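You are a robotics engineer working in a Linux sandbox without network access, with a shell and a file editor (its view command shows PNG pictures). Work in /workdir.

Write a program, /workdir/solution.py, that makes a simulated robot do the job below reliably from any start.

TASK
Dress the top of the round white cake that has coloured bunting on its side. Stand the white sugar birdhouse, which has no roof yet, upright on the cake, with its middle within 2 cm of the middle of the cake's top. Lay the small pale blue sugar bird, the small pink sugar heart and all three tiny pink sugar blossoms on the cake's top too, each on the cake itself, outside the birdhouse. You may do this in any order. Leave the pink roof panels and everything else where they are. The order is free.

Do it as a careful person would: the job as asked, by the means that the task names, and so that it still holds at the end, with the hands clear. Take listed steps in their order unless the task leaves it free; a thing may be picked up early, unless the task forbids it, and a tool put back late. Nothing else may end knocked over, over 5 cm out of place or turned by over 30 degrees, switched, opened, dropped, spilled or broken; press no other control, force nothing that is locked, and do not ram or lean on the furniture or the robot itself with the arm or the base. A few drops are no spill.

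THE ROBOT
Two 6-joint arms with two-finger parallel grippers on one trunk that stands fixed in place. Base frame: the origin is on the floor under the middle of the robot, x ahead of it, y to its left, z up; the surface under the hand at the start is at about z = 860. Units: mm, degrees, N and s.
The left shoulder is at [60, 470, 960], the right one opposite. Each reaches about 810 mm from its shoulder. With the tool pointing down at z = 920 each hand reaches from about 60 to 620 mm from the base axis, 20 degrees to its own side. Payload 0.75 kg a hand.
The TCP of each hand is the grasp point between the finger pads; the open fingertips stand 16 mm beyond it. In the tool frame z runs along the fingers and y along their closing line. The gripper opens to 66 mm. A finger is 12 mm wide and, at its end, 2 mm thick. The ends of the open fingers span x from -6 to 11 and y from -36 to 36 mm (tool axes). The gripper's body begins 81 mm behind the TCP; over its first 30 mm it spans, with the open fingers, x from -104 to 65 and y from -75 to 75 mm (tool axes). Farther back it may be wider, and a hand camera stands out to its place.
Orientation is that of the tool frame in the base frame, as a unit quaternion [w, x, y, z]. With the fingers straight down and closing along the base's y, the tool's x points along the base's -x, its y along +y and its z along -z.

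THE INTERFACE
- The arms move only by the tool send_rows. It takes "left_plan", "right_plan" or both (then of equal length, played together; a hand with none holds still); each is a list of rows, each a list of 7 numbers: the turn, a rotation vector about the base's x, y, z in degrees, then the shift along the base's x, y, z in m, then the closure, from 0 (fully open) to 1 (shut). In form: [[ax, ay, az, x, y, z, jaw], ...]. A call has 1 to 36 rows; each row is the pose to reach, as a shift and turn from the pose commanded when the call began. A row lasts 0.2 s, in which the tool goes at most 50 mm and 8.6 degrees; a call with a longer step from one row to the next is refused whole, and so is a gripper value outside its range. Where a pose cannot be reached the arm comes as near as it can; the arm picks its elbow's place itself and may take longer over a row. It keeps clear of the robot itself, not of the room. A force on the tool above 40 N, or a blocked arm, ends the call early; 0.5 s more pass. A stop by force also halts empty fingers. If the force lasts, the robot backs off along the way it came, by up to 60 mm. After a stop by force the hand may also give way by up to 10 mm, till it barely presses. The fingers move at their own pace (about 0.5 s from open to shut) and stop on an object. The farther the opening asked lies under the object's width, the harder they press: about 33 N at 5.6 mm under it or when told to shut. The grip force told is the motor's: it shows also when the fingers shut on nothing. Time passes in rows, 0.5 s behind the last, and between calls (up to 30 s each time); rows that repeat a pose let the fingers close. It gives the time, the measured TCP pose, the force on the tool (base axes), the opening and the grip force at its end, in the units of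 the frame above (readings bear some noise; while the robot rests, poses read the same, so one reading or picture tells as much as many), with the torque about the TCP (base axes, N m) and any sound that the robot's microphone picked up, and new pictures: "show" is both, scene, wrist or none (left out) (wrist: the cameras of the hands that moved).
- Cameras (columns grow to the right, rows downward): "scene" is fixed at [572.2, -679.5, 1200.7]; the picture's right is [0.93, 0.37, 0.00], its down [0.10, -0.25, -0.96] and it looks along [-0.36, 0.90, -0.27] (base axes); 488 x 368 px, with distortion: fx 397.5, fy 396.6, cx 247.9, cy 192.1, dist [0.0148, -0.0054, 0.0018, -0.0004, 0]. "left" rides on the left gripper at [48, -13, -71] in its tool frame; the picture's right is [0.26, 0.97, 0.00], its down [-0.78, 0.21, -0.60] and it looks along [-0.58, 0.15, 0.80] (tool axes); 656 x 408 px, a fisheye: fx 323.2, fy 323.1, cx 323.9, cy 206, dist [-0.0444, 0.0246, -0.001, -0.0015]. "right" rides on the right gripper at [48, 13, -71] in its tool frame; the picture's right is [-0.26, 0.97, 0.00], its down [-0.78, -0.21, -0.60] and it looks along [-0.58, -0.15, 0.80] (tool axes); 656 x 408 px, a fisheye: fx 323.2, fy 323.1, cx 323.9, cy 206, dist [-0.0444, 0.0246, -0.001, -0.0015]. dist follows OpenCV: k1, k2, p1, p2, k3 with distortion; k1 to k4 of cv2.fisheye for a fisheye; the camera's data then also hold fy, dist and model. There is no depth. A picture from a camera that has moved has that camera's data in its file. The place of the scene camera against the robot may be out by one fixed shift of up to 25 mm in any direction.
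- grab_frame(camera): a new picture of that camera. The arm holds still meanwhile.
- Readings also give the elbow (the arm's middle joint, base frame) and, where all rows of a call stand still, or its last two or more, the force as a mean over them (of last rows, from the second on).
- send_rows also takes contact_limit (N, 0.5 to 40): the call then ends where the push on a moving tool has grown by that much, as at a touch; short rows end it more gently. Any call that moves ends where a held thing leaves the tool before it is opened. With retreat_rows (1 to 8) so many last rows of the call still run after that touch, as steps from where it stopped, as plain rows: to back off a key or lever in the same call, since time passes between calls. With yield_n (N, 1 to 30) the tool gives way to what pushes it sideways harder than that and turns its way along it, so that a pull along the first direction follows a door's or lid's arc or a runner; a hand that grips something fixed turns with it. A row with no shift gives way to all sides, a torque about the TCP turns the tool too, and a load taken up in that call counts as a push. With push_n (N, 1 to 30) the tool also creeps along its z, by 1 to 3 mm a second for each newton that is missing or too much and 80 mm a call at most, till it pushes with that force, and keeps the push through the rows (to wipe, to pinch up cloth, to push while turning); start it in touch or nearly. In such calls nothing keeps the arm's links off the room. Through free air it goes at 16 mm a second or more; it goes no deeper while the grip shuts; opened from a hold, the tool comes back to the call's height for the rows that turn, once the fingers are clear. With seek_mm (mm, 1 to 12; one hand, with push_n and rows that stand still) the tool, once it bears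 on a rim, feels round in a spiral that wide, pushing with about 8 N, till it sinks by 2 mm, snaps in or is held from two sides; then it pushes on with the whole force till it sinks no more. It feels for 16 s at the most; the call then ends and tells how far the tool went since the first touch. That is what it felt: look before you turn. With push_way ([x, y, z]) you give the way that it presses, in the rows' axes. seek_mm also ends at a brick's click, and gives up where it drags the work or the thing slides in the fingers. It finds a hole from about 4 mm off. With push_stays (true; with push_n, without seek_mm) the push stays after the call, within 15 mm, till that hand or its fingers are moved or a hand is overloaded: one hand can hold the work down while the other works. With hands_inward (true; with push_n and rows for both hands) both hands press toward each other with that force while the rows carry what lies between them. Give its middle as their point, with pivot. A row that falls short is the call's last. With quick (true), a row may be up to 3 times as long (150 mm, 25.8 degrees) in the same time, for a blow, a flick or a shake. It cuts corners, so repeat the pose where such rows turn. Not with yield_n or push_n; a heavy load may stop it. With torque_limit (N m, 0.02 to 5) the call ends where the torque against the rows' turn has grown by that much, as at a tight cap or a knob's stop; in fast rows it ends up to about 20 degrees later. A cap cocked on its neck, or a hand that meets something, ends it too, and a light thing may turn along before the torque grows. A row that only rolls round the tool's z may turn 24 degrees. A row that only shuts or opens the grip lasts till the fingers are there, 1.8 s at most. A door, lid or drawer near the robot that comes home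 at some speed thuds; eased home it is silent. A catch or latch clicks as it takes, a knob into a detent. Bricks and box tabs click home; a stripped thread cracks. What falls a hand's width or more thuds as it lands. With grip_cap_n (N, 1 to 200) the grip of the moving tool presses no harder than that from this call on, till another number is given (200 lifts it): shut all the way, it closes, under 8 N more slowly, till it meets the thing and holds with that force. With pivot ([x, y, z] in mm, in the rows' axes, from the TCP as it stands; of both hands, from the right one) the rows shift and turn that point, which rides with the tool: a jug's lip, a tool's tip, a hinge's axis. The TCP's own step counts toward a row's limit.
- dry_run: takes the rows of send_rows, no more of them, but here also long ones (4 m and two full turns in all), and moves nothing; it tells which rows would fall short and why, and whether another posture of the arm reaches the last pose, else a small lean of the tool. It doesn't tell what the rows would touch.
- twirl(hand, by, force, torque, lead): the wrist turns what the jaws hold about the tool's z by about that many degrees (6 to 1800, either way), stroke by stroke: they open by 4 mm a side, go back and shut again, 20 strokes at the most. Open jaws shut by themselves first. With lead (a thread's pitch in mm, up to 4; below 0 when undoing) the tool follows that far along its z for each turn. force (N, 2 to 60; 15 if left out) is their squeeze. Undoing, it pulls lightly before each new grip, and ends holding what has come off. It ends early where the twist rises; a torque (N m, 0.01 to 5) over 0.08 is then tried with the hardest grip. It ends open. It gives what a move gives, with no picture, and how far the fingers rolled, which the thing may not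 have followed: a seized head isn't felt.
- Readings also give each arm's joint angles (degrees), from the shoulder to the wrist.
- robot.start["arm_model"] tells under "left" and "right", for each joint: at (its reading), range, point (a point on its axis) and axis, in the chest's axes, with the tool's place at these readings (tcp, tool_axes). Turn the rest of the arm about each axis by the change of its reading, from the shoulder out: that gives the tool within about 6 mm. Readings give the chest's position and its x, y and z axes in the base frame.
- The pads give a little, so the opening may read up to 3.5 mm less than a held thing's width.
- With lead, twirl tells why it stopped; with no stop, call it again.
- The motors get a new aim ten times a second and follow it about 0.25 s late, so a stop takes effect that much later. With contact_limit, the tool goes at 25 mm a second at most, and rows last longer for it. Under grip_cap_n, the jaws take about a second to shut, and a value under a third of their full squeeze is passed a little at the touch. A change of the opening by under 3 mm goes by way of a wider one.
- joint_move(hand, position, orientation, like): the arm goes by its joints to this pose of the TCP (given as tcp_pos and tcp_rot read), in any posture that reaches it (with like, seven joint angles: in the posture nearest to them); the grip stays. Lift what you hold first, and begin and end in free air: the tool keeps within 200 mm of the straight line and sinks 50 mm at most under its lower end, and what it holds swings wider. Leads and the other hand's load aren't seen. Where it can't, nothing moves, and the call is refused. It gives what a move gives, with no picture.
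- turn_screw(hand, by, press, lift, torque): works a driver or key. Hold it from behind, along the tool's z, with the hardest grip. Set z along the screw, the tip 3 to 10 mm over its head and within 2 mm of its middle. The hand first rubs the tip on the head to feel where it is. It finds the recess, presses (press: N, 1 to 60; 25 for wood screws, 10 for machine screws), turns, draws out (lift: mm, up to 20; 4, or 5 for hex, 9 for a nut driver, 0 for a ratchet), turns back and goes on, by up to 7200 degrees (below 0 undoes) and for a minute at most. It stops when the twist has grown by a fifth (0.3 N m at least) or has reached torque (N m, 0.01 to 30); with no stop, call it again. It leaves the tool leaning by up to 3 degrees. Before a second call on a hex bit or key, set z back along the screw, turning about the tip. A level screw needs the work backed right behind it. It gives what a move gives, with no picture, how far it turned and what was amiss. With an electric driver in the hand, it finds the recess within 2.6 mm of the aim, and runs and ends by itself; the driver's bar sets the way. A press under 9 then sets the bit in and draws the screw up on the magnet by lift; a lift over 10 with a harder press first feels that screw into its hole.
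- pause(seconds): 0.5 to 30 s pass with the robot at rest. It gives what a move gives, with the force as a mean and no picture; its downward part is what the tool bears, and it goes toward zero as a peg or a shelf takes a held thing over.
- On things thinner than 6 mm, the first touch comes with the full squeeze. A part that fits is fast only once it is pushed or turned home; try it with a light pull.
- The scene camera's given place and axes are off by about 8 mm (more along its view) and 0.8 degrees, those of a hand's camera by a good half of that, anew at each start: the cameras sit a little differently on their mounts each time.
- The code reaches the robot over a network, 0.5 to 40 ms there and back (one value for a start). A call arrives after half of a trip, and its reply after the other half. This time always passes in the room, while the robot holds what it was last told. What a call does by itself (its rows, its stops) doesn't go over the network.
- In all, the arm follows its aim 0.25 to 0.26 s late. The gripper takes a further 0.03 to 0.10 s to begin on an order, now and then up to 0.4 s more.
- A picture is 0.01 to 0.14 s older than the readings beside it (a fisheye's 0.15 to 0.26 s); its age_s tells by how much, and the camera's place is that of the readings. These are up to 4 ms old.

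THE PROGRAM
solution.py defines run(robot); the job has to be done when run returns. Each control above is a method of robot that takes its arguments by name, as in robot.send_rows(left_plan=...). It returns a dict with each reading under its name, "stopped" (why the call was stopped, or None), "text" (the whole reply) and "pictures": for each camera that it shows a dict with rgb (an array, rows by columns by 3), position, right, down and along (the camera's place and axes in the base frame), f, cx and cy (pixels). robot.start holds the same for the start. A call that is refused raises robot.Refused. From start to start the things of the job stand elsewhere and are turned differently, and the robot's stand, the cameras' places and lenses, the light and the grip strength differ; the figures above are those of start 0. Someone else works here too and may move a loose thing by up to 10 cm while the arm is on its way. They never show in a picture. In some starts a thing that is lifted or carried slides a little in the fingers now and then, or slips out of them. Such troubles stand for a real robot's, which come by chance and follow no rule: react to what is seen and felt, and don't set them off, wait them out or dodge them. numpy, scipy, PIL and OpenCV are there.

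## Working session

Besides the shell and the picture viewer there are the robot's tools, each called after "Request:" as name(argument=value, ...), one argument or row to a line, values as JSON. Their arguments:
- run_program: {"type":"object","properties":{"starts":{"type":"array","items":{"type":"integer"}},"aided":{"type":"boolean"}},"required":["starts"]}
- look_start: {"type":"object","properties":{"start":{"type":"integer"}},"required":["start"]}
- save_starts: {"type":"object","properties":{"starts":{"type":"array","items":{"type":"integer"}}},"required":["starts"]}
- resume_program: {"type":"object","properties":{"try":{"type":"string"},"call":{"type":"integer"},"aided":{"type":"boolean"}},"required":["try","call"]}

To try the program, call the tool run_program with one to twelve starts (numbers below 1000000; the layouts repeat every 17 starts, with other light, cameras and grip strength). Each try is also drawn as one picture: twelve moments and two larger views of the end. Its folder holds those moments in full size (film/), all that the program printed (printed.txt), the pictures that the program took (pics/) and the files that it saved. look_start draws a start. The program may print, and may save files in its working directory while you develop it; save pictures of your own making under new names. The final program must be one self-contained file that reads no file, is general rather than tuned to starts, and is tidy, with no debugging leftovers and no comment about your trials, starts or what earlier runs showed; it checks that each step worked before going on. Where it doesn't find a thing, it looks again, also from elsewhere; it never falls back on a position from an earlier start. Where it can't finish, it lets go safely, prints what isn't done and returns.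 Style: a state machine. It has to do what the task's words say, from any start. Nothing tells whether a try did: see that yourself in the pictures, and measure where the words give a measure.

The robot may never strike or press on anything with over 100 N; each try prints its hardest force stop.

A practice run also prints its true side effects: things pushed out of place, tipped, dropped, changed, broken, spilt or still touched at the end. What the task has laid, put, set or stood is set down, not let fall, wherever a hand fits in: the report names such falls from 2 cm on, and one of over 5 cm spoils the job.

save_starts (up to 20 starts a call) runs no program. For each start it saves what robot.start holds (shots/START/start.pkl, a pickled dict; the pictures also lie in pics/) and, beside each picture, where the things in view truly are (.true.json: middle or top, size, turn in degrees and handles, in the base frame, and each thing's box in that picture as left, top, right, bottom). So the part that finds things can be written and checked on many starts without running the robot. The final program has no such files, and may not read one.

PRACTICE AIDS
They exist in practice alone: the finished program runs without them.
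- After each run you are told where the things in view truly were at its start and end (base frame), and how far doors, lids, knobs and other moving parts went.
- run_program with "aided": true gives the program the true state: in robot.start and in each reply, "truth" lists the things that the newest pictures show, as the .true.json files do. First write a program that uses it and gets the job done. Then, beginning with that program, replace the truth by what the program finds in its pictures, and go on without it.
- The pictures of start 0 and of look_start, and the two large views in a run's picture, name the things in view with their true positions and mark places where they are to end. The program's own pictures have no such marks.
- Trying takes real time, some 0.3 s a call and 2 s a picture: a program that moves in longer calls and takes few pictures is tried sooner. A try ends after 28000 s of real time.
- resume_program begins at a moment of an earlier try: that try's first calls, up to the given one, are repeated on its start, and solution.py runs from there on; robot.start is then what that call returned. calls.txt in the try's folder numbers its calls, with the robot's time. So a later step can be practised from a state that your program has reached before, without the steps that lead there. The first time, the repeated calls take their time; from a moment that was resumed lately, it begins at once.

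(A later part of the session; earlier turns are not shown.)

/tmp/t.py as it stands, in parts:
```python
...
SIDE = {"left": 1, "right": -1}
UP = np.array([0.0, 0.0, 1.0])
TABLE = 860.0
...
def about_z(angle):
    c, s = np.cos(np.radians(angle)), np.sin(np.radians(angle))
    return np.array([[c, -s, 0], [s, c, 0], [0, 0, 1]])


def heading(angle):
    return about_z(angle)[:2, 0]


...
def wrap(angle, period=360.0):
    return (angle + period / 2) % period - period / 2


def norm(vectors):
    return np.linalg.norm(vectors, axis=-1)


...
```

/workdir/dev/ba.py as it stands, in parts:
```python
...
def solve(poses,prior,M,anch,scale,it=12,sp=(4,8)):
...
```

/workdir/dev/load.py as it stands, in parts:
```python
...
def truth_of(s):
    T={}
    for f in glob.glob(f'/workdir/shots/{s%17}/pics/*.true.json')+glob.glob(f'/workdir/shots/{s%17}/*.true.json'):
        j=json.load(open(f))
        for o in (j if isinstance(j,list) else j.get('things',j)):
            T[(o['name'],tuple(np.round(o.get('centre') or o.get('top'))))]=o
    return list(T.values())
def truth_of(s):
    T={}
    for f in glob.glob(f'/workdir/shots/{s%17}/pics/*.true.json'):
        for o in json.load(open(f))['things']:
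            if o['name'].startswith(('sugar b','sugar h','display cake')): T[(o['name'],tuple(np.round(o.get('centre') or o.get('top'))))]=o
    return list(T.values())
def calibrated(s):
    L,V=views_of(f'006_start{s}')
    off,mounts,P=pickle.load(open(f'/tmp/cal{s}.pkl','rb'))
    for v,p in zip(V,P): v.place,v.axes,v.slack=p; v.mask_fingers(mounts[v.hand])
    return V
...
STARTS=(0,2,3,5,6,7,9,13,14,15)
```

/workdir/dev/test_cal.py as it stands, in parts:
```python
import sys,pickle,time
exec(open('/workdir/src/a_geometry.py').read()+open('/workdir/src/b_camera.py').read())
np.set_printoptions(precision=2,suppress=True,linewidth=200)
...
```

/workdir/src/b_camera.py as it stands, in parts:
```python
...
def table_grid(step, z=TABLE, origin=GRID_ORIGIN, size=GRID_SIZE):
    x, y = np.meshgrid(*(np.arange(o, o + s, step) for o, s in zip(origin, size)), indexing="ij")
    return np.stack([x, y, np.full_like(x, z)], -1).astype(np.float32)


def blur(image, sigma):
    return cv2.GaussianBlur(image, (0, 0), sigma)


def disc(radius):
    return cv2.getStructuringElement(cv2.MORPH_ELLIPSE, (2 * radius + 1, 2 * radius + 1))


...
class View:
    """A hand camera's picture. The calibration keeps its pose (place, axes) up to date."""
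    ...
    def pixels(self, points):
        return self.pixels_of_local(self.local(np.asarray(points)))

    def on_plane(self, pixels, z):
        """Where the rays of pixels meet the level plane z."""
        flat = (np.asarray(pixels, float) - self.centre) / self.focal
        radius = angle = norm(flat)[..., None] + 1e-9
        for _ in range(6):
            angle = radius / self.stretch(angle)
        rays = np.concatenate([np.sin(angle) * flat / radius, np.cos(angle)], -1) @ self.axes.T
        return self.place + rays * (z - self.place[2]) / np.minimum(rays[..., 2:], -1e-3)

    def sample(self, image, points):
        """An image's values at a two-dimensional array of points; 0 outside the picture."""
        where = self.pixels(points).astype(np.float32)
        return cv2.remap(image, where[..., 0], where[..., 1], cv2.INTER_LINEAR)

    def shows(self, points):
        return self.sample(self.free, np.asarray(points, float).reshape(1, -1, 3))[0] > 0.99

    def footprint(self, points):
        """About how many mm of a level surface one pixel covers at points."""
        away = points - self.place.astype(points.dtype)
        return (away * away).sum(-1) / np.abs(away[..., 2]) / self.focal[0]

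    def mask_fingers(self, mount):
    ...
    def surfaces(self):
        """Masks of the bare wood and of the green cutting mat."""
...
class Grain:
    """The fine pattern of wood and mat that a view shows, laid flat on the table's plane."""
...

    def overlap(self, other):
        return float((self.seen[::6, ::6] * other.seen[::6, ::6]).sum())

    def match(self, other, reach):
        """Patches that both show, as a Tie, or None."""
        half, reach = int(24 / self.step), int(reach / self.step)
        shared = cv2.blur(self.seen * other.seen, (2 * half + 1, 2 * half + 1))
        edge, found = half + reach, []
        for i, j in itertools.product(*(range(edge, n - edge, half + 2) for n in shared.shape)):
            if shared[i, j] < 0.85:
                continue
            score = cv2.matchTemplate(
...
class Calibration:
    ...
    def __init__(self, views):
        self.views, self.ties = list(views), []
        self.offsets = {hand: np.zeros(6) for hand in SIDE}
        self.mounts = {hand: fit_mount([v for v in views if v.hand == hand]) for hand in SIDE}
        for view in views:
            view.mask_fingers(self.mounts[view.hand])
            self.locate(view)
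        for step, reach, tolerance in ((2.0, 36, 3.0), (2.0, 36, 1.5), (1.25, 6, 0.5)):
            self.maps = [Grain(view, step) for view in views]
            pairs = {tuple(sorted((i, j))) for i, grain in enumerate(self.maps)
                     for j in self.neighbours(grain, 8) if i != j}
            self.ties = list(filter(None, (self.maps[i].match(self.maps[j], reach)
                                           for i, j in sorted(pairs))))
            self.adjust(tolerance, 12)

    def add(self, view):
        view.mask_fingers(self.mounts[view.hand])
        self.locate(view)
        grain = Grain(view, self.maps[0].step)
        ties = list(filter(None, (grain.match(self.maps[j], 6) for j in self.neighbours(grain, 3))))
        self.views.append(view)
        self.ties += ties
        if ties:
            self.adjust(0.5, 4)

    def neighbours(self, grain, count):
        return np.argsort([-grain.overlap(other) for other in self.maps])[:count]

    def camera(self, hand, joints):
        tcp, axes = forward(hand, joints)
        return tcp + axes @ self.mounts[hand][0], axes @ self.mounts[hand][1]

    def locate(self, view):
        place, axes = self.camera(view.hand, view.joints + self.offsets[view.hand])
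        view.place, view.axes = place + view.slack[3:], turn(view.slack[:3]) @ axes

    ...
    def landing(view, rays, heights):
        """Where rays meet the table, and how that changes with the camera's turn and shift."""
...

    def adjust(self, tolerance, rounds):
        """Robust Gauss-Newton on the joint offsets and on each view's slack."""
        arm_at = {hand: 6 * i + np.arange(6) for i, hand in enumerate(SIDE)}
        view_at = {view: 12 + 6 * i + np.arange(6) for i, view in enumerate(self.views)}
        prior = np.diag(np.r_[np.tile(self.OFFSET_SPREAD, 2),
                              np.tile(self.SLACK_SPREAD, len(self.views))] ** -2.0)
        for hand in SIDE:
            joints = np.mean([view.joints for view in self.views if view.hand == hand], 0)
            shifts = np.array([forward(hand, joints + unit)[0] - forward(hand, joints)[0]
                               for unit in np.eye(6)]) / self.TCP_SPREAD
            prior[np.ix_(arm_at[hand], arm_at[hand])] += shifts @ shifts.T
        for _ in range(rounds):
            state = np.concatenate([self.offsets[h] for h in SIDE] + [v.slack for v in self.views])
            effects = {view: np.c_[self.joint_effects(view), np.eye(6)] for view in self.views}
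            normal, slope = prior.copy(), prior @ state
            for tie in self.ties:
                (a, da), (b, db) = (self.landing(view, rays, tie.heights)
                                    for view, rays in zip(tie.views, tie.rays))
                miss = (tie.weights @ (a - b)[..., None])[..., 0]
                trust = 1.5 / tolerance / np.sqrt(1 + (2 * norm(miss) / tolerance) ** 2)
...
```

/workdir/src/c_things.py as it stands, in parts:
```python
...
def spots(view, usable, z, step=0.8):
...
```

View /tmp/a.png

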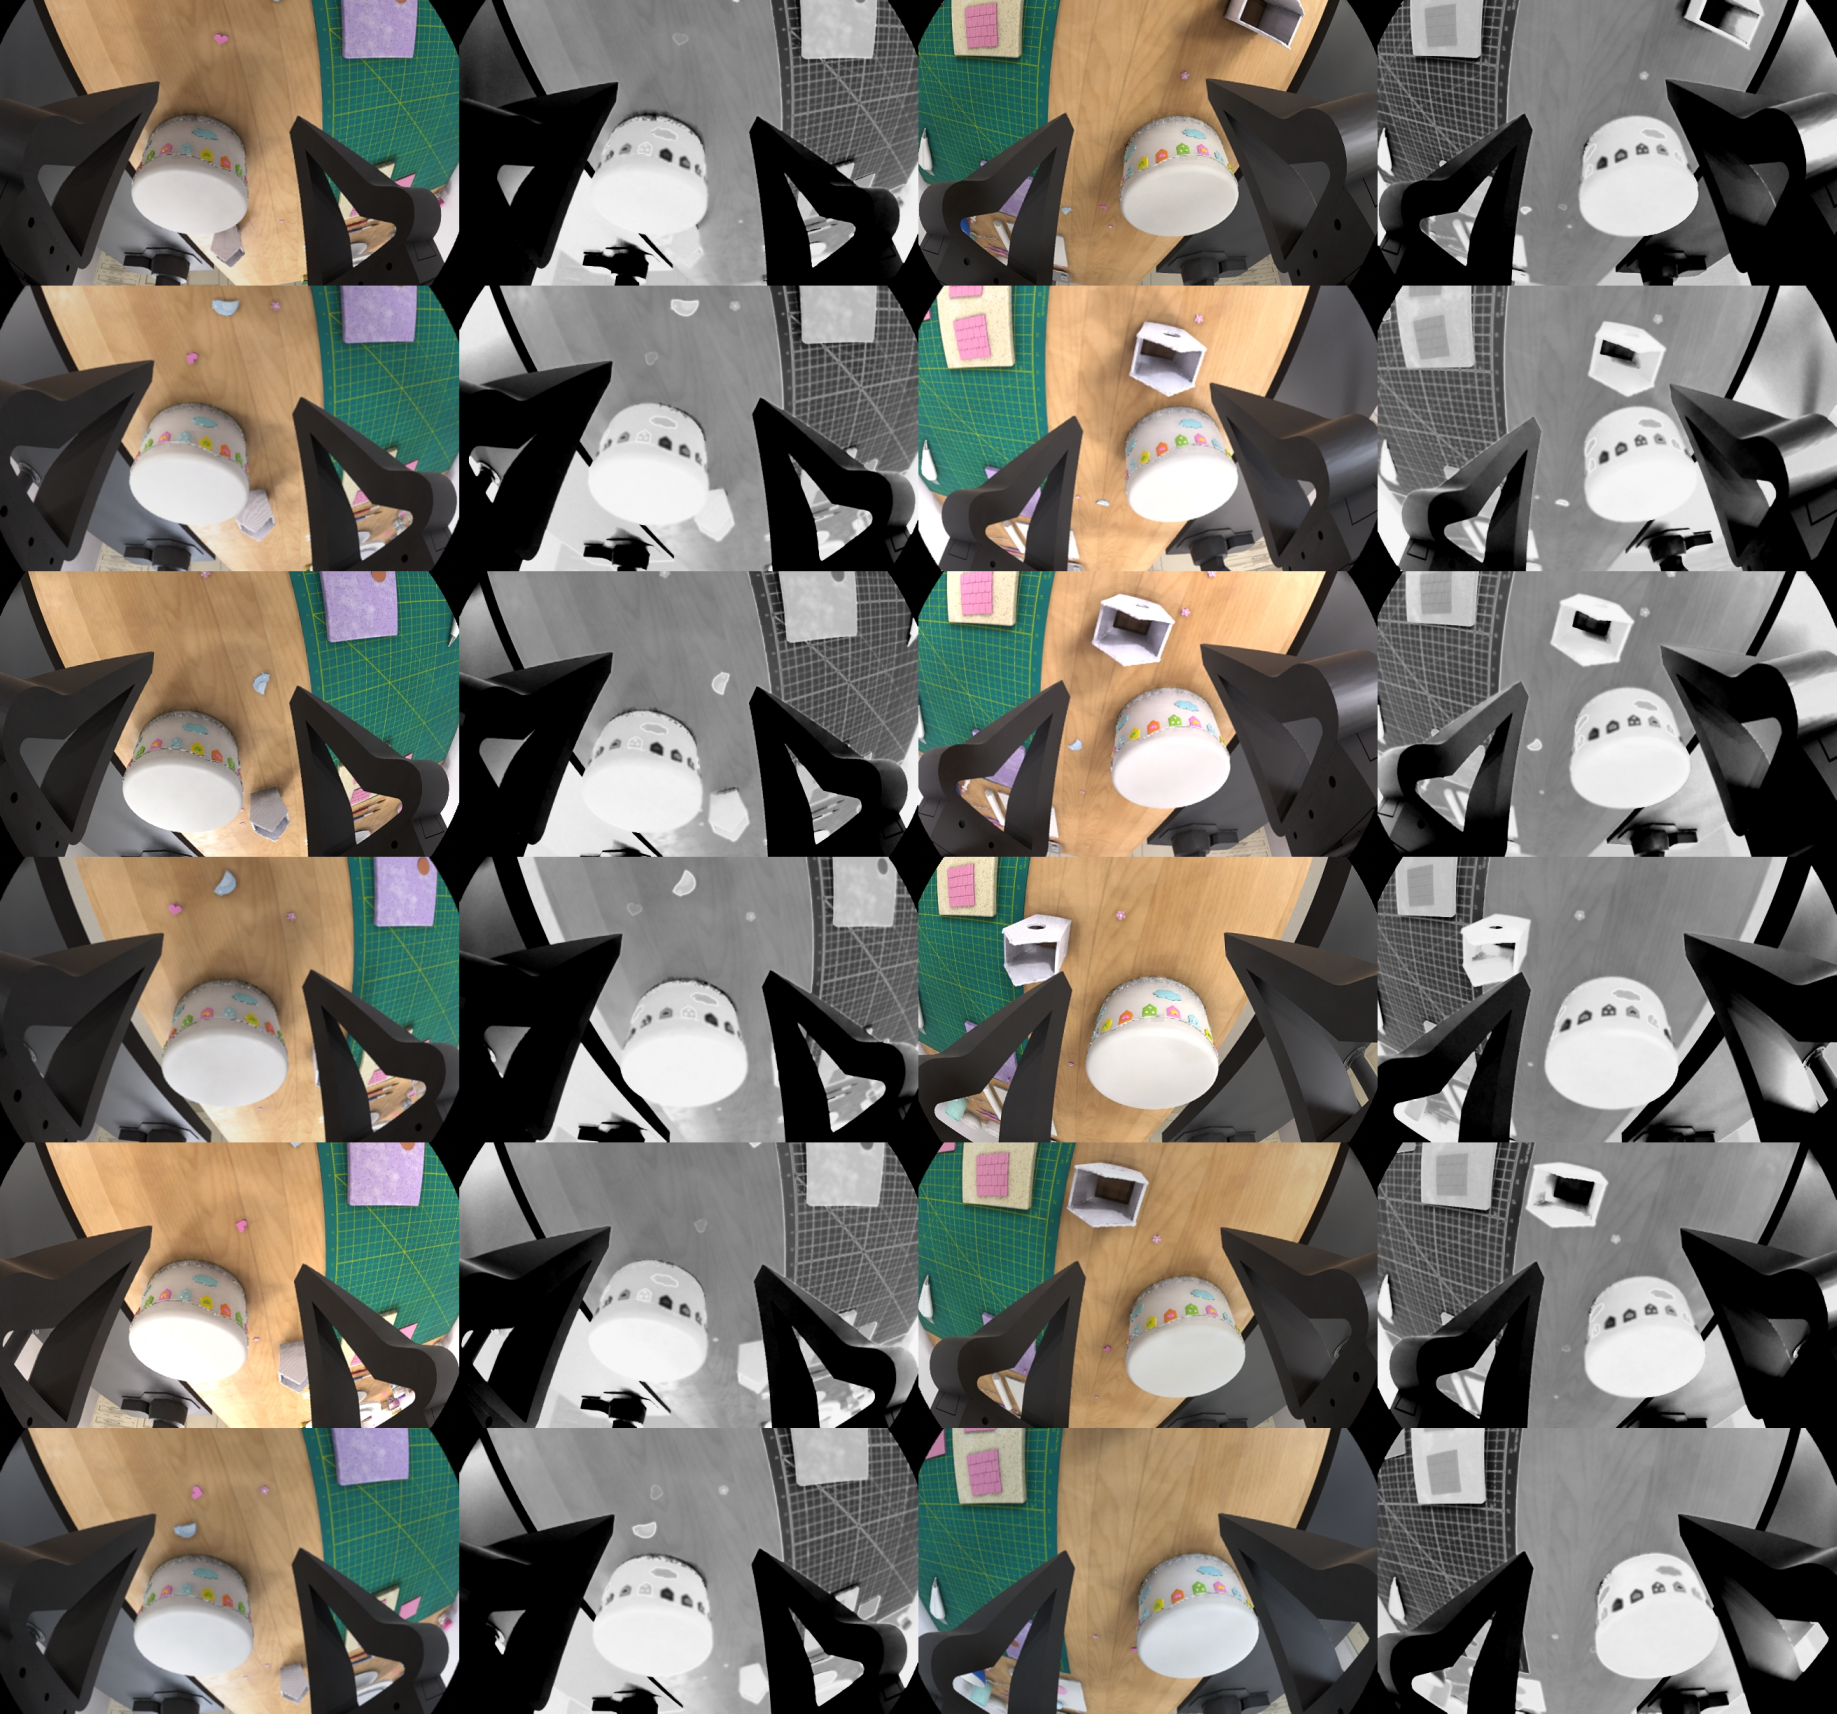

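```bash
cd /workdir; cat > /tmp/t6.py <<'EOF'
import pickle,numpy as np
np.set_printoptions(precision=2,suppress=True,linewidth=200)
R=pickle.load(open('/tmp/spots.pkl','rb'))
for n in('bird','heart','blossom'):
    for lo,hi in((0,1.2),(1.2,2),(2,3.3)):
        Q=np.array([[*(p['colour']-w),p['area'],p['peak']] for s,i,m,p,w in R if m==n and p['whole'] and lo<p['coarseness']<=hi])
        if len(Q):print(n,lo,hi,len(Q),'v',np.percentile(Q[:,0],[0,10,90,100]),'u',np.percentile(Q[:,1],[0,10,90,100]),'A',np.percentile(Q[:,2],[0,10,90,100]).round(),'pk',np.percentile(Q[:,3],[0,50]))
U=[r for r in R if r[2]=='?' and r[3]['whole']]
print(len(U))
for s,i,m,p,w in U:
    c=p['colour']-w
    if (c[0]>0.15 and c[1]>-0.1 and 35<p['area']<260) or (c[0]<0 and c[1]>0 and 200<p['area']<520): print(s,i,p['centre'][:2].round(),c,round(p['area']),'%.1f %.2f'%(p['coarseness'],p['peak']))
EOF
python /tmp/t6.py
```

```text
bird 0 1.2 12 v [-0.1  -0.09 -0.08 -0.08] u [0.07 0.08 0.09 0.09] A [435. 440. 476. 477.] pk [0.35 0.37]
bird 1.2 2 24 v [-0.09 -0.09 -0.08 -0.07] u [0.07 0.08 0.09 0.09] A [463. 465. 519. 548.] pk [0.34 0.37]
bird 2 3.3 2 v [-0.07 -0.07 -0.06 -0.06] u [0.04 0.04 0.08 0.08] A [506. 511. 547. 551.] pk [0.3  0.33]
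heart 0 1.2 17 v [0.47 0.47 0.51 0.52] u [0.31 0.32 0.33 0.34] A [143. 144. 151. 152.] pk [0.63 0.66]
heart 1.2 2 14 v [0.4  0.43 0.51 0.52] u [0.26 0.28 0.33 0.33] A [143. 149. 161. 163.] pk [0.48 0.63]
heart 2 3.3 2 v [0.47 0.48 0.48 0.48] u [0.27 0.27 0.3  0.3 ] A [168. 170. 188. 190.] pk [0.55 0.58]
blossom 0 1.2 35 v [0.17 0.21 0.25 0.27] u [0.1  0.1  0.12 0.14] A [ 84.  89. 100. 103.] pk [0.37 0.4 ]
blossom 1.2 2 43 v [0.17 0.2  0.24 0.27] u [0.07 0.08 0.11 0.11] A [ 85.  92. 105. 114.] pk [0.31 0.38]
blossom 2 3.3 4 v [0.11 0.13 0.24 0.24] u [-0.03 -0.    0.07  0.07] A [104. 104. 123. 125.] pk [0.19 0.31]
389
0 0 [588. 442.] [0.25 0.15] 136 2.5 0.13
0 0 [613. 379.] [0.23 0.15] 39 2.5 0.11
0 3 [ 633. -148.] [0.32 0.13] 79 2.5 0.25
0 6 [ 633. -131.] [0.35 0.14] 118 2.3 0.25
0 7 [ 630. -132.] [0.41 0.21] 164 1.3 0.36
0 7 [ 632. -172.] [0.39 0.2 ] 94 1.2 0.34
2 0 [585. 447.] [0.24 0.15] 111 2.5 0.12
2 1 [597. 387.] [0.24 0.16] 236 1.4 0.14
2 7 [ 633. -134.] [0.39 0.19] 113 1.2 0.33
3 1 [597. 435.] [0.24 0.15] 199 1.4 0.13
3 7 [632. -80.] [0.41 0.21] 118 1.4 0.35
3 7 [ 633. -117.] [0.37 0.16] 54 1.3 0.27
5 0 [583. 439.] [0.26 0.15] 134 2.4 0.13
5 0 [611. 378.] [0.25 0.15] 95 2.5 0.12
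5 1 [491. 169.] [0.24 0.09] 103 1.4 0.37
5 2 [492. 168.] [0.26 0.12] 86 0.8 0.40
5 3 [491. 167.] [0.24 0.1 ] 99 1.4 0.38
5 6 [ 628. -124.] [0.4 0.2] 207 2.5 0.30
5 7 [ 624. -131.] [0.37 0.21] 236 1.3 0.34
5 7 [ 626. -175.] [0.36 0.21] 198 1.2 0.33
5 9 [ 631. -139.] [0.36 0.15] 122 3.1 0.26
5 9 [ 633. -176.] [0.29 0.08] 79 3.1 0.19
6 0 [588. 445.] [0.25 0.15] 146 2.5 0.14
6 0 [611. 382.] [0.24 0.15] 51 2.5 0.12
6 1 [450. 233.] [0.25 0.12] 86 1.1 0.40
6 1 [596. 386.] [0.25 0.15] 229 1.4 0.14
6 3 [450. 231.] [0.23 0.1 ] 100 1.5 0.39
6 3 [ 633. -145.] [0.33 0.13] 64 2.5 0.26
6 4 [449. 232.] [0.25 0.1 ] 104 1.6 0.38
6 6 [ 632. -131.] [0.36 0.17] 133 2.3 0.27
6 7 [ 630. -130.] [0.4  0.21] 166 1.3 0.36
7 0 [587. 437.] [0.25 0.15] 168 2.5 0.14
7 0 [604. 376.] [0.22 0.15] 104 2.4 0.12
7 1 [596. 377.] [0.24 0.16] 239 1.4 0.15
7 2 [ 435. -106.] [0.22 0.08] 98 2.0 0.32
7 3 [ 629. -151.] [0.38 0.19] 177 2.5 0.32
7 5 [ 633. -261.] [0.32 0.13] 79 2.5 0.22
7 5 [ 633. -224.] [0.25 0.06] 47 2.6 0.16
7 7 [ 625. -136.] [0.4  0.21] 232 1.2 0.36
7 7 [ 627. -179.] [0.39 0.21] 188 1.2 0.36
7 8 [ 632. -271.] [0.34 0.15] 100 2.5 0.25
7 8 [ 633. -233.] [0.29 0.12] 74 2.3 0.20
7 9 [ 433. -109.] [0.23 0.1 ] 111 1.5 0.36
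9 0 [627. 441.] [0.24 0.15] 101 2.7 0.13
9 1 [624. 438.] [0.26 0.16] 149 1.7 0.16
9 1 [627. 388.] [0.23 0.15] 97 1.6 0.14
9 5 [ 609. -381.] [-0.02  0.2 ] 337 2.4 0.45
9 5 [ 616. -346.] [ 0.52 -0.1 ] 200 2.4 0.17
9 6 [ 468. -141.] [0.22 0.1 ] 104 1.5 0.39
9 6 [ 609. -381.] [-0.14  0.32] 284 1.5 0.61
9 6 [ 611. -345.] [ 0.64 -0.06] 218 1.5 0.20
9 7 [ 468. -140.] [0.25 0.13] 88 0.8 0.43
9 8 [ 467. -139.] [0.23 0.11] 91 1.2 0.40
9 9 [ 467. -139.] [0.24 0.11] 97 1.6 0.38
13 0 [583. 441.] [0.22 0.14] 125 2.4 0.13
13 0 [612. 380.] [0.23 0.15] 76 2.5 0.12
13 1 [521. 343.] [-0.03  0.01] 243 1.1 0.27
13 2 [ 417. -113.] [0.18 0.06] 102 2.1 0.31
13 5 [ 416. -116.] [0.24 0.09] 102 1.5 0.38
13 6 [ 416. -117.] [0.22 0.1 ] 111 1.6 0.38
13 6 [ 631. -125.] [0.4  0.19] 134 2.4 0.31
13 7 [ 417. -116.] [0.24 0.12] 90 0.9 0.42
13 7 [ 628. -133.] [0.41 0.2 ] 195 1.2 0.35
13 7 [ 631. -175.] [0.39 0.2 ] 130 1.2 0.35
13 8 [ 416. -115.] [0.24 0.11] 92 1.0 0.39
13 9 [ 415. -116.] [0.23 0.1 ] 99 1.4 0.39
14 0 [590. 435.] [0.25 0.15] 103 2.5 0.12
14 1 [590. 434.] [0.27 0.16] 212 1.4 0.15
14 1 [598. 375.] [0.25 0.15] 166 1.4 0.13
14 5 [ 461. -321.] [0.22 0.1 ] 93 1.4 0.37
14 6 [ 393. -114.] [0.2 0.1] 102 1.6 0.39
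14 6 [ 462. -322.] [0.23 0.12] 88 0.9 0.40
14 6 [ 631. -129.] [0.4  0.19] 144 2.4 0.30
14 7 [ 394. -112.] [0.25 0.12] 84 0.9 0.42
14 7 [ 627. -137.] [0.41 0.21] 207 1.2 0.35
14 7 [ 629. -180.] [0.39 0.2 ] 159 1.2 0.34
14 8 [ 393. -111.] [0.23 0.12] 90 0.9 0.41
14 8 [ 462. -320.] [0.19 0.09] 97 1.8 0.35
14 8 [ 633. -272.] [0.3  0.08] 42 2.5 0.18
14 9 [ 392. -112.] [0.22 0.11] 95 1.2 0.40
14 9 [ 461. -321.] [0.21 0.09] 96 1.9 0.36
14 9 [ 633. -143.] [0.27 0.04] 41 2.9 0.17
15 0 [587. 443.] [0.23 0.15] 129 2.5 0.13
15 0 [612. 379.] [0.24 0.15] 49 2.5 0.12
15 1 [590. 441.] [0.25 0.15] 255 1.4 0.15
15 1 [597. 382.] [0.23 0.15] 211 1.4 0.14
15 3 [ 633. -148.] [0.3  0.11] 72 2.5 0.23
15 6 [ 633. -129.] [0.35 0.16] 109 2.4 0.27
15 7 [ 630. -133.] [0.4  0.21] 161 1.3 0.38
15 7 [ 632. -173.] [0.39 0.2 ] 92 1.2 0.35
```

```bash
cd /workdir; cat > src/c_things.py <<'EOF'
# ------------------------------------------------------------------ finding the things

WORK_ORIGIN = np.array([195.0, -480.0])         # where on the table the things are looked for
WORK_SIZE = np.array([465.0, 960.0])
CAKE_RADIUS, CAKE_HEIGHT = 76.0, 100.0
CAKE_TOP = TABLE + CAKE_HEIGHT
CAKE_SHAPE = np.array([[*(radius * heading(angle)), z] for angle in range(0, 360, 8)
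                       for radius, z in ((77, 2), (76, 93), (73.5, 98), (68, CAKE_HEIGHT))])
HOUSE_SIZE = np.array([67.0, 45.0, 91.0])       # from eave to eave, from gable to gable, height
HOUSE_SHAPE = np.array([[x, y, z] for y in (-22.5, 22.5)
                        for x, z in ((-24, 0), (24, 0), (33.5, 60), (0, 91), (-33.5, 60))])
PIECE_HEIGHT = 3.0


@dataclass
class Kind:
    count: int
    tint: tuple         # log(red / green) and log(blue / green), against white
    tolerance: float
    areas: tuple


KINDS = {"bird": Kind(1, (-0.085, 0.085), 0.06, (330, 620)),
         "heart": Kind(1, (0.49, 0.32), 0.13, (115, 205)),
         "blossom": Kind(3, (0.23, 0.10), 0.09, (55, 130))}


class Solid:
    """A white convex thing of known shape, placed by the middle of its foot."""

    def __init__(self, shape, place, yaw=0.0):
        self.shape, self.place, self.yaw = shape, np.array(place, float), yaw
        self.sighted, self.support = 0, 0.0     # outline points in sight; the share borne out
        self.view = None                        # the last view that bore it out

    def corners(self):
        return self.shape @ about_z(self.yaw).T + self.place

    def outline(self, view):
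        """Points along the outline that a view has of it, and the outward direction at each."""
        rays = self.corners() - view.place
        ahead = rays.mean(0) / norm(rays.mean(0))
        across = np.linalg.svd(ahead[None])[2][1:]
        flat = rays @ across.T / np.maximum(rays @ ahead, 1)[:, None]
        loop = rays[cv2.convexHull(flat.astype(np.float32), returnPoints=False)[:, 0]]
        ends = np.roll(loop, -1, 0)
        normals = np.cross(loop, ends)
        normals *= (-np.sign(normals @ ahead) / norm(normals))[:, None]
        marks = np.r_[0, np.cumsum(norm(ends - loop))]
        way = np.interp(np.arange(1, marks[-1], 3), marks, np.arange(len(marks)))
        edge, share = way.astype(int), way[:, None] % 1
        return view.place + loop[edge] + share * (ends - loop)[edge], normals[edge]

    def cover(self, view, margin):
        """A mask of the pixels that it takes up in a view, with a margin in mm."""
        points, outward = self.outline(view)
        corners = np.round(view.pixels(points + margin * outward)).astype(np.int32)
        return cv2.fillPoly(np.zeros_like(view.free), [corners], 1)

    def edges(self, view, usable, reach):
        """For each outline point in sight: how far outside it white ends, and how clearly."""
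        points, outward = self.outline(view)
        steps = np.linspace(-reach - 2, reach + 2, int(4 * reach) + 9)
        probes = points[:, None] + steps[:, None] * outward[:, None]
        seen = (view.sample(usable, probes).min(1) > 0.99) & (norm(points - view.place) < 520)
        pale = view.sample(view.pale, probes)
        drops = sum(pale[:, i:i - 8 or None] * np.sign(4 - i) for i in range(9)) / 4
        return points[seen], outward[seen], steps[4:-4][drops.argmax(1)][seen], drops.max(1)[seen]

    def fitted(self, views, others):
        """A copy, shifted and turned onto its outline in the views."""
        fit = Solid(self.shape, self.place, self.yaw)
        usable = [unhidden(view, others) for view in views]
        for reach in (14, 8, 4, 3):
            points, outward, misses, drops = map(np.concatenate, zip(
                *(fit.edges(view, mask, reach) for view, mask in zip(views, usable))))
            rows = np.c_[outward[:, :2], np.radians(np.cross(points - fit.place, outward)[:, 2])]
            change = np.zeros(3)
            for _ in range(4):
                left = misses - rows @ change
                weighted = rows.T * np.clip(drops / 0.15, 0, 1) ** 2 / (1 + (3 * left / reach) ** 2)
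                change = np.linalg.solve(weighted @ rows + 0.5 * np.eye(3), weighted @ misses)
            fit.place, fit.yaw = fit.place + np.r_[change[:2], 0], fit.yaw + change[2]
        good = (drops > 0.07) & (abs(misses - rows @ change) < 1.8)
        fit.sighted, fit.support, fit.view = len(good), good.sum() / (len(good) + 12), views[-1]
        return fit

    def missing_from(self, view, others):
        """Whether a view shows the table where this should be."""
        inside = self.cover(view, -2) * unhidden(view, others) > 0.5
        wood, mat = view.surfaces()
        return inside.sum() > 400 and (wood | mat)[inside].mean() > 0.35


def unhidden(view, solids):
    """The pixels of a view that show neither the fingers nor any of the solids."""
    return np.min([view.free] + [1 - solid.cover(view, 2) for solid in solids if solid], 0)


def find_solids(shape, views, others, yaws):
    """Fits of a shape to the white spots on the table that are about its size, the best first."""
    step, (width, _, height) = 4.0, np.ptp(shape, axis=0)
    white, seen = 0, 0
    for view in views:
        usable = unhidden(view, others)
        both = cv2.merge([np.clip((view.pale - 0.6) / 0.15, 0, 1) * usable, usable])
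        for z in TABLE + height * np.array([0.15, 0.45, 0.75]):
            layer = view.sample(both, table_grid(step, z, WORK_ORIGIN, WORK_SIZE))
            white, seen = white + layer[..., 0], seen + layer[..., 1]
    filled = (white / (seen + 0.5)) ** 2
    response = blur(filled, width / 6 / step) - blur(filled, width / 1.5 / step)
    fits = []
    for _ in range(4):
        row, col = map(int, np.unravel_index(response.argmax(), response.shape))
        cv2.circle(response, (col, row), int(width / 2 / step), -1, -1)
        place = np.r_[WORK_ORIGIN + step * np.array([row, col]), TABLE]
        fits += [Solid(shape, place, yaw).fitted(views, others) for yaw in yaws]
    return sorted(fits, key=lambda fit: -fit.support)


def has_bunting(cake, views):
    angles, heights = np.meshgrid(np.radians(np.arange(0, 360, 2)), np.arange(50, 85, 2))
    radial = np.stack([np.cos(angles), np.sin(angles), 0 * angles], -1)
    band = cake.place + 0.98 * CAKE_RADIUS * radial + heights[..., None] * UP
    shares = [0.0]
    for view in views:
        rays = view.place - band
        facing = ((rays * radial).sum(-1) > 0.4 * norm(rays)) & (view.sample(view.free, band) > 0.99)
        if facing.sum() > 200:
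            shares.append(np.mean(view.sample(view.pale, band)[facing] < 0.6))
    return 0.05 < max(shares) < 0.7


@dataclass(eq=False)
class Piece:
    """A small decoration: the middle of its underside, and its outline seen from above."""
    kind: str
    place: np.ndarray
    hull: np.ndarray
    view: View

    @property
    def coarseness(self):
        return self.view.footprint(self.place)


def find_pieces(view, usable, white, level, origin, size):
    """The decorations that a view shows whole in a rectangle of the table or of the cake's top."""
    step = 0.7
    grid = table_grid(step, level + PIECE_HEIGHT, origin, size)
    seen = (view.sample(usable, grid) > 0.99) & (view.footprint(grid) < 2.4)
    seen[[0, -1]] = seen[:, [0, -1]] = False
    if seen.mean() < 0.005:
        return []
    rgb = view.sample(blur(view.rgb.astype(np.float32), 0.6), grid) + 10
    red, blue = rgb[..., 0] / rgb[..., 1], rgb[..., 2] / rgb[..., 1]
    if level == TABLE:      # wood lacks blue and the mat lacks red; the decorations have both
        wood, mat = view.surfaces()
        ground = view.sample(wood | mat, grid) > 0
        strength = blue * np.clip((red - 0.3) / 0.45, 0, 1) * np.clip(rgb[..., 1] / 60, 0, 1)
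        usual = np.median(np.r_[strength[seen & ground & (red > 1.1)], 0.7])
        strength = np.where(seen, np.clip(strength, usual - 0.05, 2), usual)
        strength = strength - cv2.medianBlur((strength * 127).astype(np.uint8), 71) / 127
        threshold = 0.1
    else:
        strength = np.hypot(red - np.median(red[seen]), blue - np.median(blue[seen])) * seen
        threshold = 0.045
        ground = strength < threshold
    count, labels, boxes, _ = cv2.connectedComponentsWithStats((strength > threshold).astype(np.uint8))
    pieces = []
    for label in range(1, count):
        col, row, width, height, cells = boxes[label]
        if not 40 < cells * step ** 2 < 1200:
            continue
        box = np.s_[max(row - 9, 0):row + height + 9, max(col - 9, 0):col + width + 9]
        blob = labels[box] == label
        peak = np.percentile(strength[box][blob], 80)
        blob &= strength[box] > 0.5 * peak
        near, far = (cv2.dilate(blob.astype(np.uint8), disc(radius)) > 0 for radius in (2, 9))
        around = far & seen[box] & (labels[box] != label)
        if not seen[box][near].all() or ground[box][around].sum() < 0.6 * around.sum():
            continue
        core = blob & (strength[box] > 0.85 * peak)
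        tint = np.log([np.median(red[box][core]), np.median(blue[box][core])]) - white
        points = grid[box][blob][:, :2].copy()
        hull = cv2.convexHull(points)[:, 0].astype(float)
        for name, kind in KINDS.items():
            if (norm(tint - kind.tint) < kind.tolerance
                    and kind.areas[0] < len(points) * step ** 2 < kind.areas[1]):
                pieces.append(Piece(name, np.r_[points.mean(0), level], hull, view))
    return pieces


class Scene:
    """Where the cake, the birdhouse and the decorations are, as the newest pictures tell."""

    def __init__(self, cake, views):
        self.cake, self.pieces, self.load = cake, [], None
        self.white = {hand: self.white_of([v for v in views if v.hand == hand]) for hand in SIDE}
        self.house = self.find_house(views)
        for view in views:
            self.notice_house(view)
            self.notice_pieces(view)

    def white_of(self, views):
        """The tint that a camera gives to the cake's white top."""
        top = table_grid(4, CAKE_TOP, self.cake.place[:2] - 45, (90, 90))
        rgb = np.vstack([v.sample(v.rgb, top)[v.sample(v.free, top) > 0.99] for v in views]) + 10.0
        return np.median(np.log(rgb[:, ::2] / rgb[:, 1:2]), 0) if len(rgb) else np.zeros(2)

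    def find_house(self, views):
        best = find_solids(HOUSE_SHAPE, views, [self.cake], (0, 45, 90, 135))[0]
        return best if best.support > 0.52 else None

    def notice(self, view):
        self.notice_cake(view)
        if self.load is None or self.load is not self.house:
            self.notice_house(view)
        self.notice_pieces(view)

    def notice_cake(self, view):
        fit = self.cake.fitted([view], [self.house])
        if fit.support < 0.45 and self.cake.missing_from(view, [self.house]):
            fit = find_solids(CAKE_SHAPE, [view], [self.house], (0,))[0]
        if fit.support > 0.5 and fit.sighted > 70:
            self.cake = fit

    def notice_house(self, view):
        if self.house and self.house.place[2] > TABLE + 50:
            return
        if self.house:
            fit = self.house.fitted([view], [self.cake])
            if fit.support > 0.52:
                self.house = fit
            elif self.house.missing_from(view, [self.cake]):
                self.house = None
        self.house = self.house or self.find_house([view])

    def notice_pieces(self, view):
        rim = self.cake.place + CAKE_HEIGHT * UP + [[*(70 * heading(a)), 0] for a in range(0, 360, 6)]
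        top = cv2.fillPoly(np.zeros_like(view.free), [np.round(view.pixels(rim)).astype(np.int32)], 1)
        house_in_front = self.house and self.house.place[2] > TABLE + 50
        for level, usable, origin, size in (
                (TABLE, unhidden(view, [self.cake, self.house]), WORK_ORIGIN, WORK_SIZE),
                (CAKE_TOP, top * unhidden(view, [house_in_front and self.house]),
                 self.cake.place[:2] - 80, (160, 160))):
            found = find_pieces(view, usable, self.white[view.hand], level, origin, size)
            for piece in [piece for piece in self.pieces if piece.place[2] == level]:
                twins = [new for new in found
                         if new.kind == piece.kind and norm(new.place - piece.place) < 12]
                spot = np.c_[piece.hull * 1.6 - piece.place[:2] * 0.6,
                             np.full(len(piece.hull), level + PIECE_HEIGHT)]
                in_sight = view.sample(usable, spot[None]).min() > 0.99
                if twins and twins[0].coarseness > max(1.2, piece.coarseness):
                    found.remove(twins[0])
                elif twins or (in_sight and view.footprint(piece.place) < 1.8):
                    self.pieces.remove(piece)
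            self.pieces += found

EOF
python - <<'EOF'
s=open('/workdir/src/b_camera.py').read()
a=s.index("    def add(self, view):");b=s.index("    def camera(self, hand, joints):")
s=s[:a]+'''    def view(self, hand, reply):
        view = View(hand, reply)
        view.mask_fingers(self.mounts[hand])
        self.locate(view)
        return view

    def agreement(self, hand):
        """How many patches of a hand's pictures meet their counterparts within a millimetre."""
        total = 0
        for tie in self.ties:
            if all(view.hand == hand for view in tie.views):
                (a, _), (b, _) = (self.landing(view, rays, tie.heights)
                                  for view, rays in zip(tie.views, tie.rays))
                total += (norm(a - b) < 1).sum()
        return total

'''+s[b:]
s=s.replace("""            self.maps = [Grain(view, step) for view in views]
            pairs = {tuple(sorted((i, j))) for i, grain in enumerate(self.maps)
                     for j in self.neighbours(grain, 8) if i != j}
            self.ties = list(filter(None, (self.maps[i].match(self.maps[j], reach)
                                           for i, j in sorted(pairs))))
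            self.adjust(tolerance, 12)
""","""            grains = [Grain(view, step) for view in views]
            self.ties = list(filter(None, (one.match(other, reach)
                                           for one, other in itertools.combinations(grains, 2))))
            self.adjust(tolerance)
""")
s=s.replace("def adjust(self, tolerance, rounds):","def adjust(self, tolerance):").replace("for _ in range(rounds):","for _ in range(12):")
a=s.index("    def overlap(self, other):");b=s.index("    def match(self, other, reach):")
s=s[:a]+s[b:]
a=s.index("    def on_plane(");b=s.index("    def sample(")
s=s[:a]+s[b:]
a=s.index("    def shows(");b=s.index("    def footprint(")
s=s[:a]+s[b:]
open('/workdir/src/b_camera.py','w').write(s)
EOF
cat > /tmp/t3.py <<'EOF'
exec(open('/workdir/dev/load.py').read())
for s in STARTS:
    V=calibrated(s);T=truth_of(s);N={o['name']:o for o in T}
    t=time.time()
    cake=find_solids(CAKE_SHAPE,V,[],(0,))[0]
    S=Scene(cake,V)
    print(s,'t %.1f'%(time.time()-t),'cake',round(cake.support,2),has_bunting(cake,V),'house',S.house and (S.house.place[:2]-N['sugar birdhouse']['centre'][:2],round(S.house.yaw,1),round(S.house.support,2)))
    print('    ',[(p.kind,p.place.round().tolist(),round(float(p.coarseness),1)) for p in S.pieces])
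    R=[]
    for v in V:
        b=find_solids(HOUSE_SHAPE,[v],[cake],(0,45,90,135))[0]
        f=S.house.fitted([v],[cake]);c=cake.fitted([v],[S.house])
        R.append('%.2f/%d(%d)%s|%.2f/%d(%.1f,%d)|c%.2f/%d(%.1f)%s'%(b.support,b.sighted,norm(b.place-S.house.place),'M' if S.house.missing_from(v,[cake]) else '',f.support,f.sighted,norm(f.place-S.house.place),wrap(f.yaw-S.house.yaw,180),c.support,c.sighted,norm(c.place-cake.place),'M' if cake.missing_from(v,[S.house]) else ''))
    print('    ',' '.join(R[:5]));print('    ',' '.join(R[5:]))
EOF
python /tmp/t3.py
```

```text
0 t 6.5 cake 0.85 True house (array([ 4.51, -0.25]), np.float64(-0.6), np.float64(0.91))
     [('blossom', [407.0, 236.0, 860.0], 1.0), ('bird', [509.0, 205.0, 860.0], 1.4), ('heart', [431.0, 161.0, 860.0], 1.2), ('blossom', [457.0, -240.0, 860.0], 1.1), ('blossom', [376.0, -132.0, 860.0], 1.2)]
     0.61/75(576)|0.00/0(0.0,0)|c0.80/83(0.3) 0.47/56(509)|0.00/0(0.0,0)|c0.78/69(0.6) 0.40/80(483)|0.00/19(4.6,0)|c0.55/205(1.0) 0.38/117(537)|0.00/0(0.0,0)|c0.86/72(0.5) 0.47/66(280)|0.00/0(0.0,0)|c0.83/169(0.5)
     0.58/64(166)|0.89/101(0.5,0)|c0.85/77(0.6) 0.88/92(0)|0.88/92(0.6,0)|c0.84/62(1.1) 0.24/60(152)|0.86/71(0.4,1)|c0.88/196(0.8) 0.83/66(0)|0.83/66(0.6,0)|c0.85/66(0.6) 0.40/81(286)|0.91/117(0.0,0)|c0.83/162(0.6)
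2 t 6.2 cake 0.73 True house (array([6.67, 1.47]), np.float64(-0.1), np.float64(0.81))
     [('blossom', [348.0, 298.0, 860.0], 0.9), ('bird', [494.0, 256.0, 860.0], 1.1), ('heart', [261.0, 173.0, 860.0], 1.0), ('blossom', [263.0, -222.0, 860.0], 1.2), ('blossom', [435.0, -232.0, 860.0], 1.0)]
     0.52/57(520)|0.00/0(0.0,0)|c0.76/63(0.5) 0.82/81(0)|0.82/81(0.4,1)|c0.83/94(0.3) 0.81/50(0)|0.81/50(0.9,-1)|c0.55/222(0.7) 0.88/90(1)|0.88/90(1.2,2)|c0.84/63(1.6) 0.38/83(294)|0.43/58(4.8,4)|c0.83/145(1.0)
     0.53/52(412)|0.62/20(0.5,0)|c0.87/97(0.8) 0.86/117(1)|0.86/117(1.1,1)|c0.86/75(2.2) 0.89/93(1)|0.89/93(1.0,1)|c0.67/221(0.9) 0.41/66(243)|0.62/20(0.6,0)|c0.84/71(2.1) 0.80/117(0)|0.81/117(0.0,0)|c0.70/167(1.3)
3 t 9.1 cake 0.75 True house (array([ 6.17, -1.11]), np.float64(0.5), np.float64(0.91))
     [('heart', [353.0, 282.0, 860.0], 0.9), ('bird', [471.0, 316.0, 860.0], 0.9), ('blossom', [463.0, 284.0, 860.0], 1.0), ('blossom', [392.0, -231.0, 860.0], 1.0), ('blossom', [468.0, -162.0, 860.0], 0.9)]
     0.66/73(446)|0.43/9(1.1,0)|c0.83/87(0.2) 0.61/84(453)|0.45/10(0.8,0)|c0.80/68(0.9)M 0.72/63(2)|0.68/63(1.6,0)|c0.54/122(0.8) 0.34/110(351)|0.25/4(0.3,0)|c0.88/92(1.0) 0.29/53(212)|0.43/9(1.0,0)|c0.79/184(0.3)
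     0.89/97(0)|0.89/97(0.4,0)|c0.81/60(0.5) 0.32/92(248)|0.08/1(0.3,0)|c0.00/0(0.0) 0.84/64(0)|0.84/64(0.4,0)|c0.78/192(1.4) 0.51/49(353)|0.90/112(0.2,0)|c0.87/83(1.0) 0.91/117(0)|0.91/117(0.0,0)|c0.80/155(0.3)
5 t 6.8 cake 0.85 True house (array([-5.34, -0.91]), np.float64(-1.2), np.float64(0.88))
     [('bird', [438.0, 179.0, 860.0], 0.8), ('blossom', [492.0, 168.0, 860.0], 0.8), ('heart', [382.0, 131.0, 860.0], 1.0), ('blossom', [366.0, -266.0, 860.0], 0.9), ('blossom', [358.0, -200.0, 860.0], 1.2)]
     0.50/101(452)|0.00/0(0.0,0)|c0.81/51(0.1) 0.46/58(404)|0.00/0(0.0,0)|c0.69/47(2.7) 0.87/89(0)|0.88/89(0.9,0)|c0.78/198(0.6) 0.60/33(208)|0.00/0(0.0,0)|c0.84/64(0.6) 0.53/66(260)|0.00/0(0.0,0)|c0.84/165(0.3)
     0.66/73(238)|0.84/62(0.5,0)|c0.88/103(0.3) 0.86/74(0)|0.86/74(0.4,0)|c0.37/7(0.5) 0.91/117(0)|0.91/117(0.8,0)|c0.71/176(0.6) 0.91/117(0)|0.91/116(0.4,0)|c0.86/75(0.5) 0.88/87(0)|0.88/87(0.0,0)|c0.81/171(0.1)
6 t 5.9 cake 0.78 True house (array([2.52, 1.  ]), np.float64(-0.3), np.float64(0.73))
     [('blossom', [450.0, 233.0, 860.0], 1.1), ('bird', [476.0, 82.0, 860.0], 1.0), ('heart', [266.0, 130.0, 860.0], 0.9), ('blossom', [372.0, -233.0, 860.0], 1.0), ('blossom', [383.0, -174.0, 860.0], 1.1)]
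     0.50/48(590)|0.00/0(0.0,0)|c0.80/79(0.4) 0.44/69(382)|0.00/0(0.0,0)|c0.71/51(2.4) 0.88/117(2)|0.88/117(2.0,0)|c0.59/222(0.5) 0.39/64(346)|0.00/0(0.0,0)|c0.85/68(1.3) 0.55/61(324)|0.43/11(1.6,-1)|c0.77/170(0.4)
     0.45/77(306)|0.00/0(0.0,0)|c0.81/50(0.2) 0.91/117(0)|0.91/117(0.1,0)|c0.84/71(0.5) 0.28/49(284)|0.91/117(0.3,0)|c0.69/222(0.4) 0.91/117(0)|0.91/117(0.4,0)|c0.80/53(1.1) 0.74/68(0)|0.74/68(0.0,0)|c0.90/154(0.5)
7 t 5.9 cake 0.86 True house (array([-4.12, -3.52]), np.float64(-0.7), np.float64(0.69))
     [('blossom', [481.0, 238.0, 860.0], 1.1), ('heart', [260.0, 150.0, 860.0], 1.0), ('bird', [420.0, 126.0, 860.0], 1.1), ('blossom', [240.0, -73.0, 860.0], 0.9), ('blossom', [433.0, -109.0, 860.0], 1.5)]
     0.71/66(421)|0.00/0(0.0,0)|c0.83/88(0.4) 0.33/12(24)|0.00/0(0.0,0)|c0.14/2(1.7) 0.88/117(0)|0.88/117(0.6,0)|c0.81/171(0.6) 0.49/76(382)|0.63/23(1.2,0)|c0.87/77(0.7) 0.52/52(309)|0.50/16(1.1,0)|c0.78/168(0.1)
     0.57/67(312)|0.00/0(0.0,0)|c0.82/54(0.4) 0.88/117(0)|0.88/117(0.3,0)|c0.89/95(1.4) 0.27/47(312)|0.91/117(0.4,0)|c0.68/222(0.6) 0.85/100(0)|0.85/100(0.7,0)|c0.86/72(0.9) 0.69/63(0)|0.69/63(0.0,0)|c0.91/158(0.2)
9 t 6.6 cake 0.57 True house (array([1.88, 0.12]), np.float64(-1.1), np.float64(0.8))
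     [('bird', [435.0, 192.0, 860.0], 0.8), ('blossom', [499.0, 140.0, 860.0], 0.9), ('heart', [370.0, 181.0, 860.0], 1.2), ('blossom', [404.0, -279.0, 860.0], 0.8), ('blossom', [468.0, -139.0, 860.0], 1.2)]
     0.43/69(359)|0.00/0(0.0,0)|c0.78/43(5.6) 0.42/59(304)|0.27/18(5.8,1)|c0.84/110(5.9) 0.34/58(299)|0.00/0(0.0,0)|c0.72/222(6.4) 0.68/38(7)|0.67/36(6.4,2)|c0.85/69(5.5) 0.24/56(362)|0.54/57(9.2,3)|c0.91/125(5.3)
     0.54/44(368)|0.00/0(0.0,0)|c0.79/45(0.1) 0.88/117(1)|0.88/117(1.2,2)|c0.91/121(1.7) 0.89/94(0)|0.89/94(0.7,1)|c0.87/222(0.4) 0.42/74(302)|0.00/0(0.0,0)|c0.85/83(2.6) 0.80/117(0)|0.80/117(0.0,0)|c0.90/156(1.7)
13 t 7.2 cake 0.82 True house (array([ 1.21, -2.67]), np.float64(0.0), np.float64(0.78))
     [('blossom', [428.0, 306.0, 860.0], 0.9), ('bird', [512.0, 204.0, 860.0], 1.4), ('heart', [435.0, 104.0, 860.0], 1.1), ('blossom', [471.0, -275.0, 860.0], 1.0), ('blossom', [416.0, -115.0, 860.0], 1.0)]
     0.48/74(566)|0.00/0(0.0,0)|c0.85/89(0.3) 0.45/59(375)|0.00/0(0.0,0)|c0.80/80(1.1)M 0.85/68(1)|0.85/68(1.6,0)|c0.60/222(0.4) 0.41/66(352)|0.61/19(0.1,0)|c0.86/75(0.8) 0.50/72(332)|0.27/37(2.0,0)|c0.78/161(0.3)
     0.53/56(351)|0.00/0(0.0,0)|c0.86/91(0.1) 0.91/117(0)|0.91/117(0.4,0)|c0.88/89(1.9) 0.25/63(332)|0.91/117(0.7,0)|c0.71/222(0.4) 0.91/117(0)|0.91/117(0.6,0)|c0.86/71(1.1) 0.48/74(337)|0.79/61(0.0,0)|c0.77/172(0.3)
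14 t 8.1 cake 0.89 True house (array([-0.22, -5.12]), np.float64(-0.2), np.float64(0.91))
     [('heart', [520.0, 201.0, 860.0], 1.4), ('bird', [507.0, 84.0, 860.0], 1.0), ('blossom', [295.0, 282.0, 860.0], 1.2), ('blossom', [462.0, -322.0, 860.0], 0.9), ('blossom', [393.0, -111.0, 860.0], 0.9)]
     0.38/117(559)|0.00/0(0.0,0)|c0.83/91(0.6)M 0.38/77(404)|0.00/0(0.0,0)|c0.30/11(0.6) 0.84/117(1)|0.84/117(1.1,0)|c0.63/170(1.1)M 0.43/85(418)|0.00/0(0.0,0)|c0.86/75(0.2) 0.56/38(345)|0.00/2(0.4,0)|c0.87/176(0.6)M
     0.46/59(320)|0.82/54(1.3,1)|c0.80/49(0.7) 0.88/117(0)|0.89/117(0.8,0)|c0.89/93(0.9)M 0.26/41(353)|0.81/51(1.0,0)|c0.88/222(0.8) 0.91/117(0)|0.91/117(0.0,0)|c0.85/68(0.5) 0.35/45(361)|0.00/0(0.0,0)|c0.86/162(0.5)
15 t 8.2 cake 0.82 True house (array([ 3.25, -1.49]), np.float64(-1.2), np.float64(0.87))
     [('blossom', [481.0, 128.0, 860.0], 0.9), ('heart', [405.0, 149.0, 860.0], 1.1), ('bird', [373.0, 108.0, 860.0], 1.2), ('blossom', [342.0, -293.0, 860.0], 1.0), ('blossom', [403.0, -254.0, 860.0], 0.9)]
     0.50/58(720)|0.00/0(0.0,0)|c0.84/83(0.2) 0.50/52(519)|0.00/0(0.0,0)|c0.79/75(1.6) 0.48/13(25)|0.00/0(0.0,0)|c0.67/222(0.7) 0.40/63(480)|0.00/0(0.0,0)|c0.84/78(1.0) 0.38/82(399)|0.00/0(0.0,0)|c0.76/173(0.4)
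     0.91/117(0)|0.91/117(0.5,1)|c0.86/81(0.2) 0.37/117(14)|0.91/117(0.6,1)|c0.76/39(0.6) 0.33/52(196)|0.00/0(0.0,0)|c0.78/172(0.5) 0.84/117(0)|0.84/117(0.6,2)|c0.85/68(1.2) 0.42/52(446)|0.87/80(0.0,0)|c0.79/175(0.5)
```

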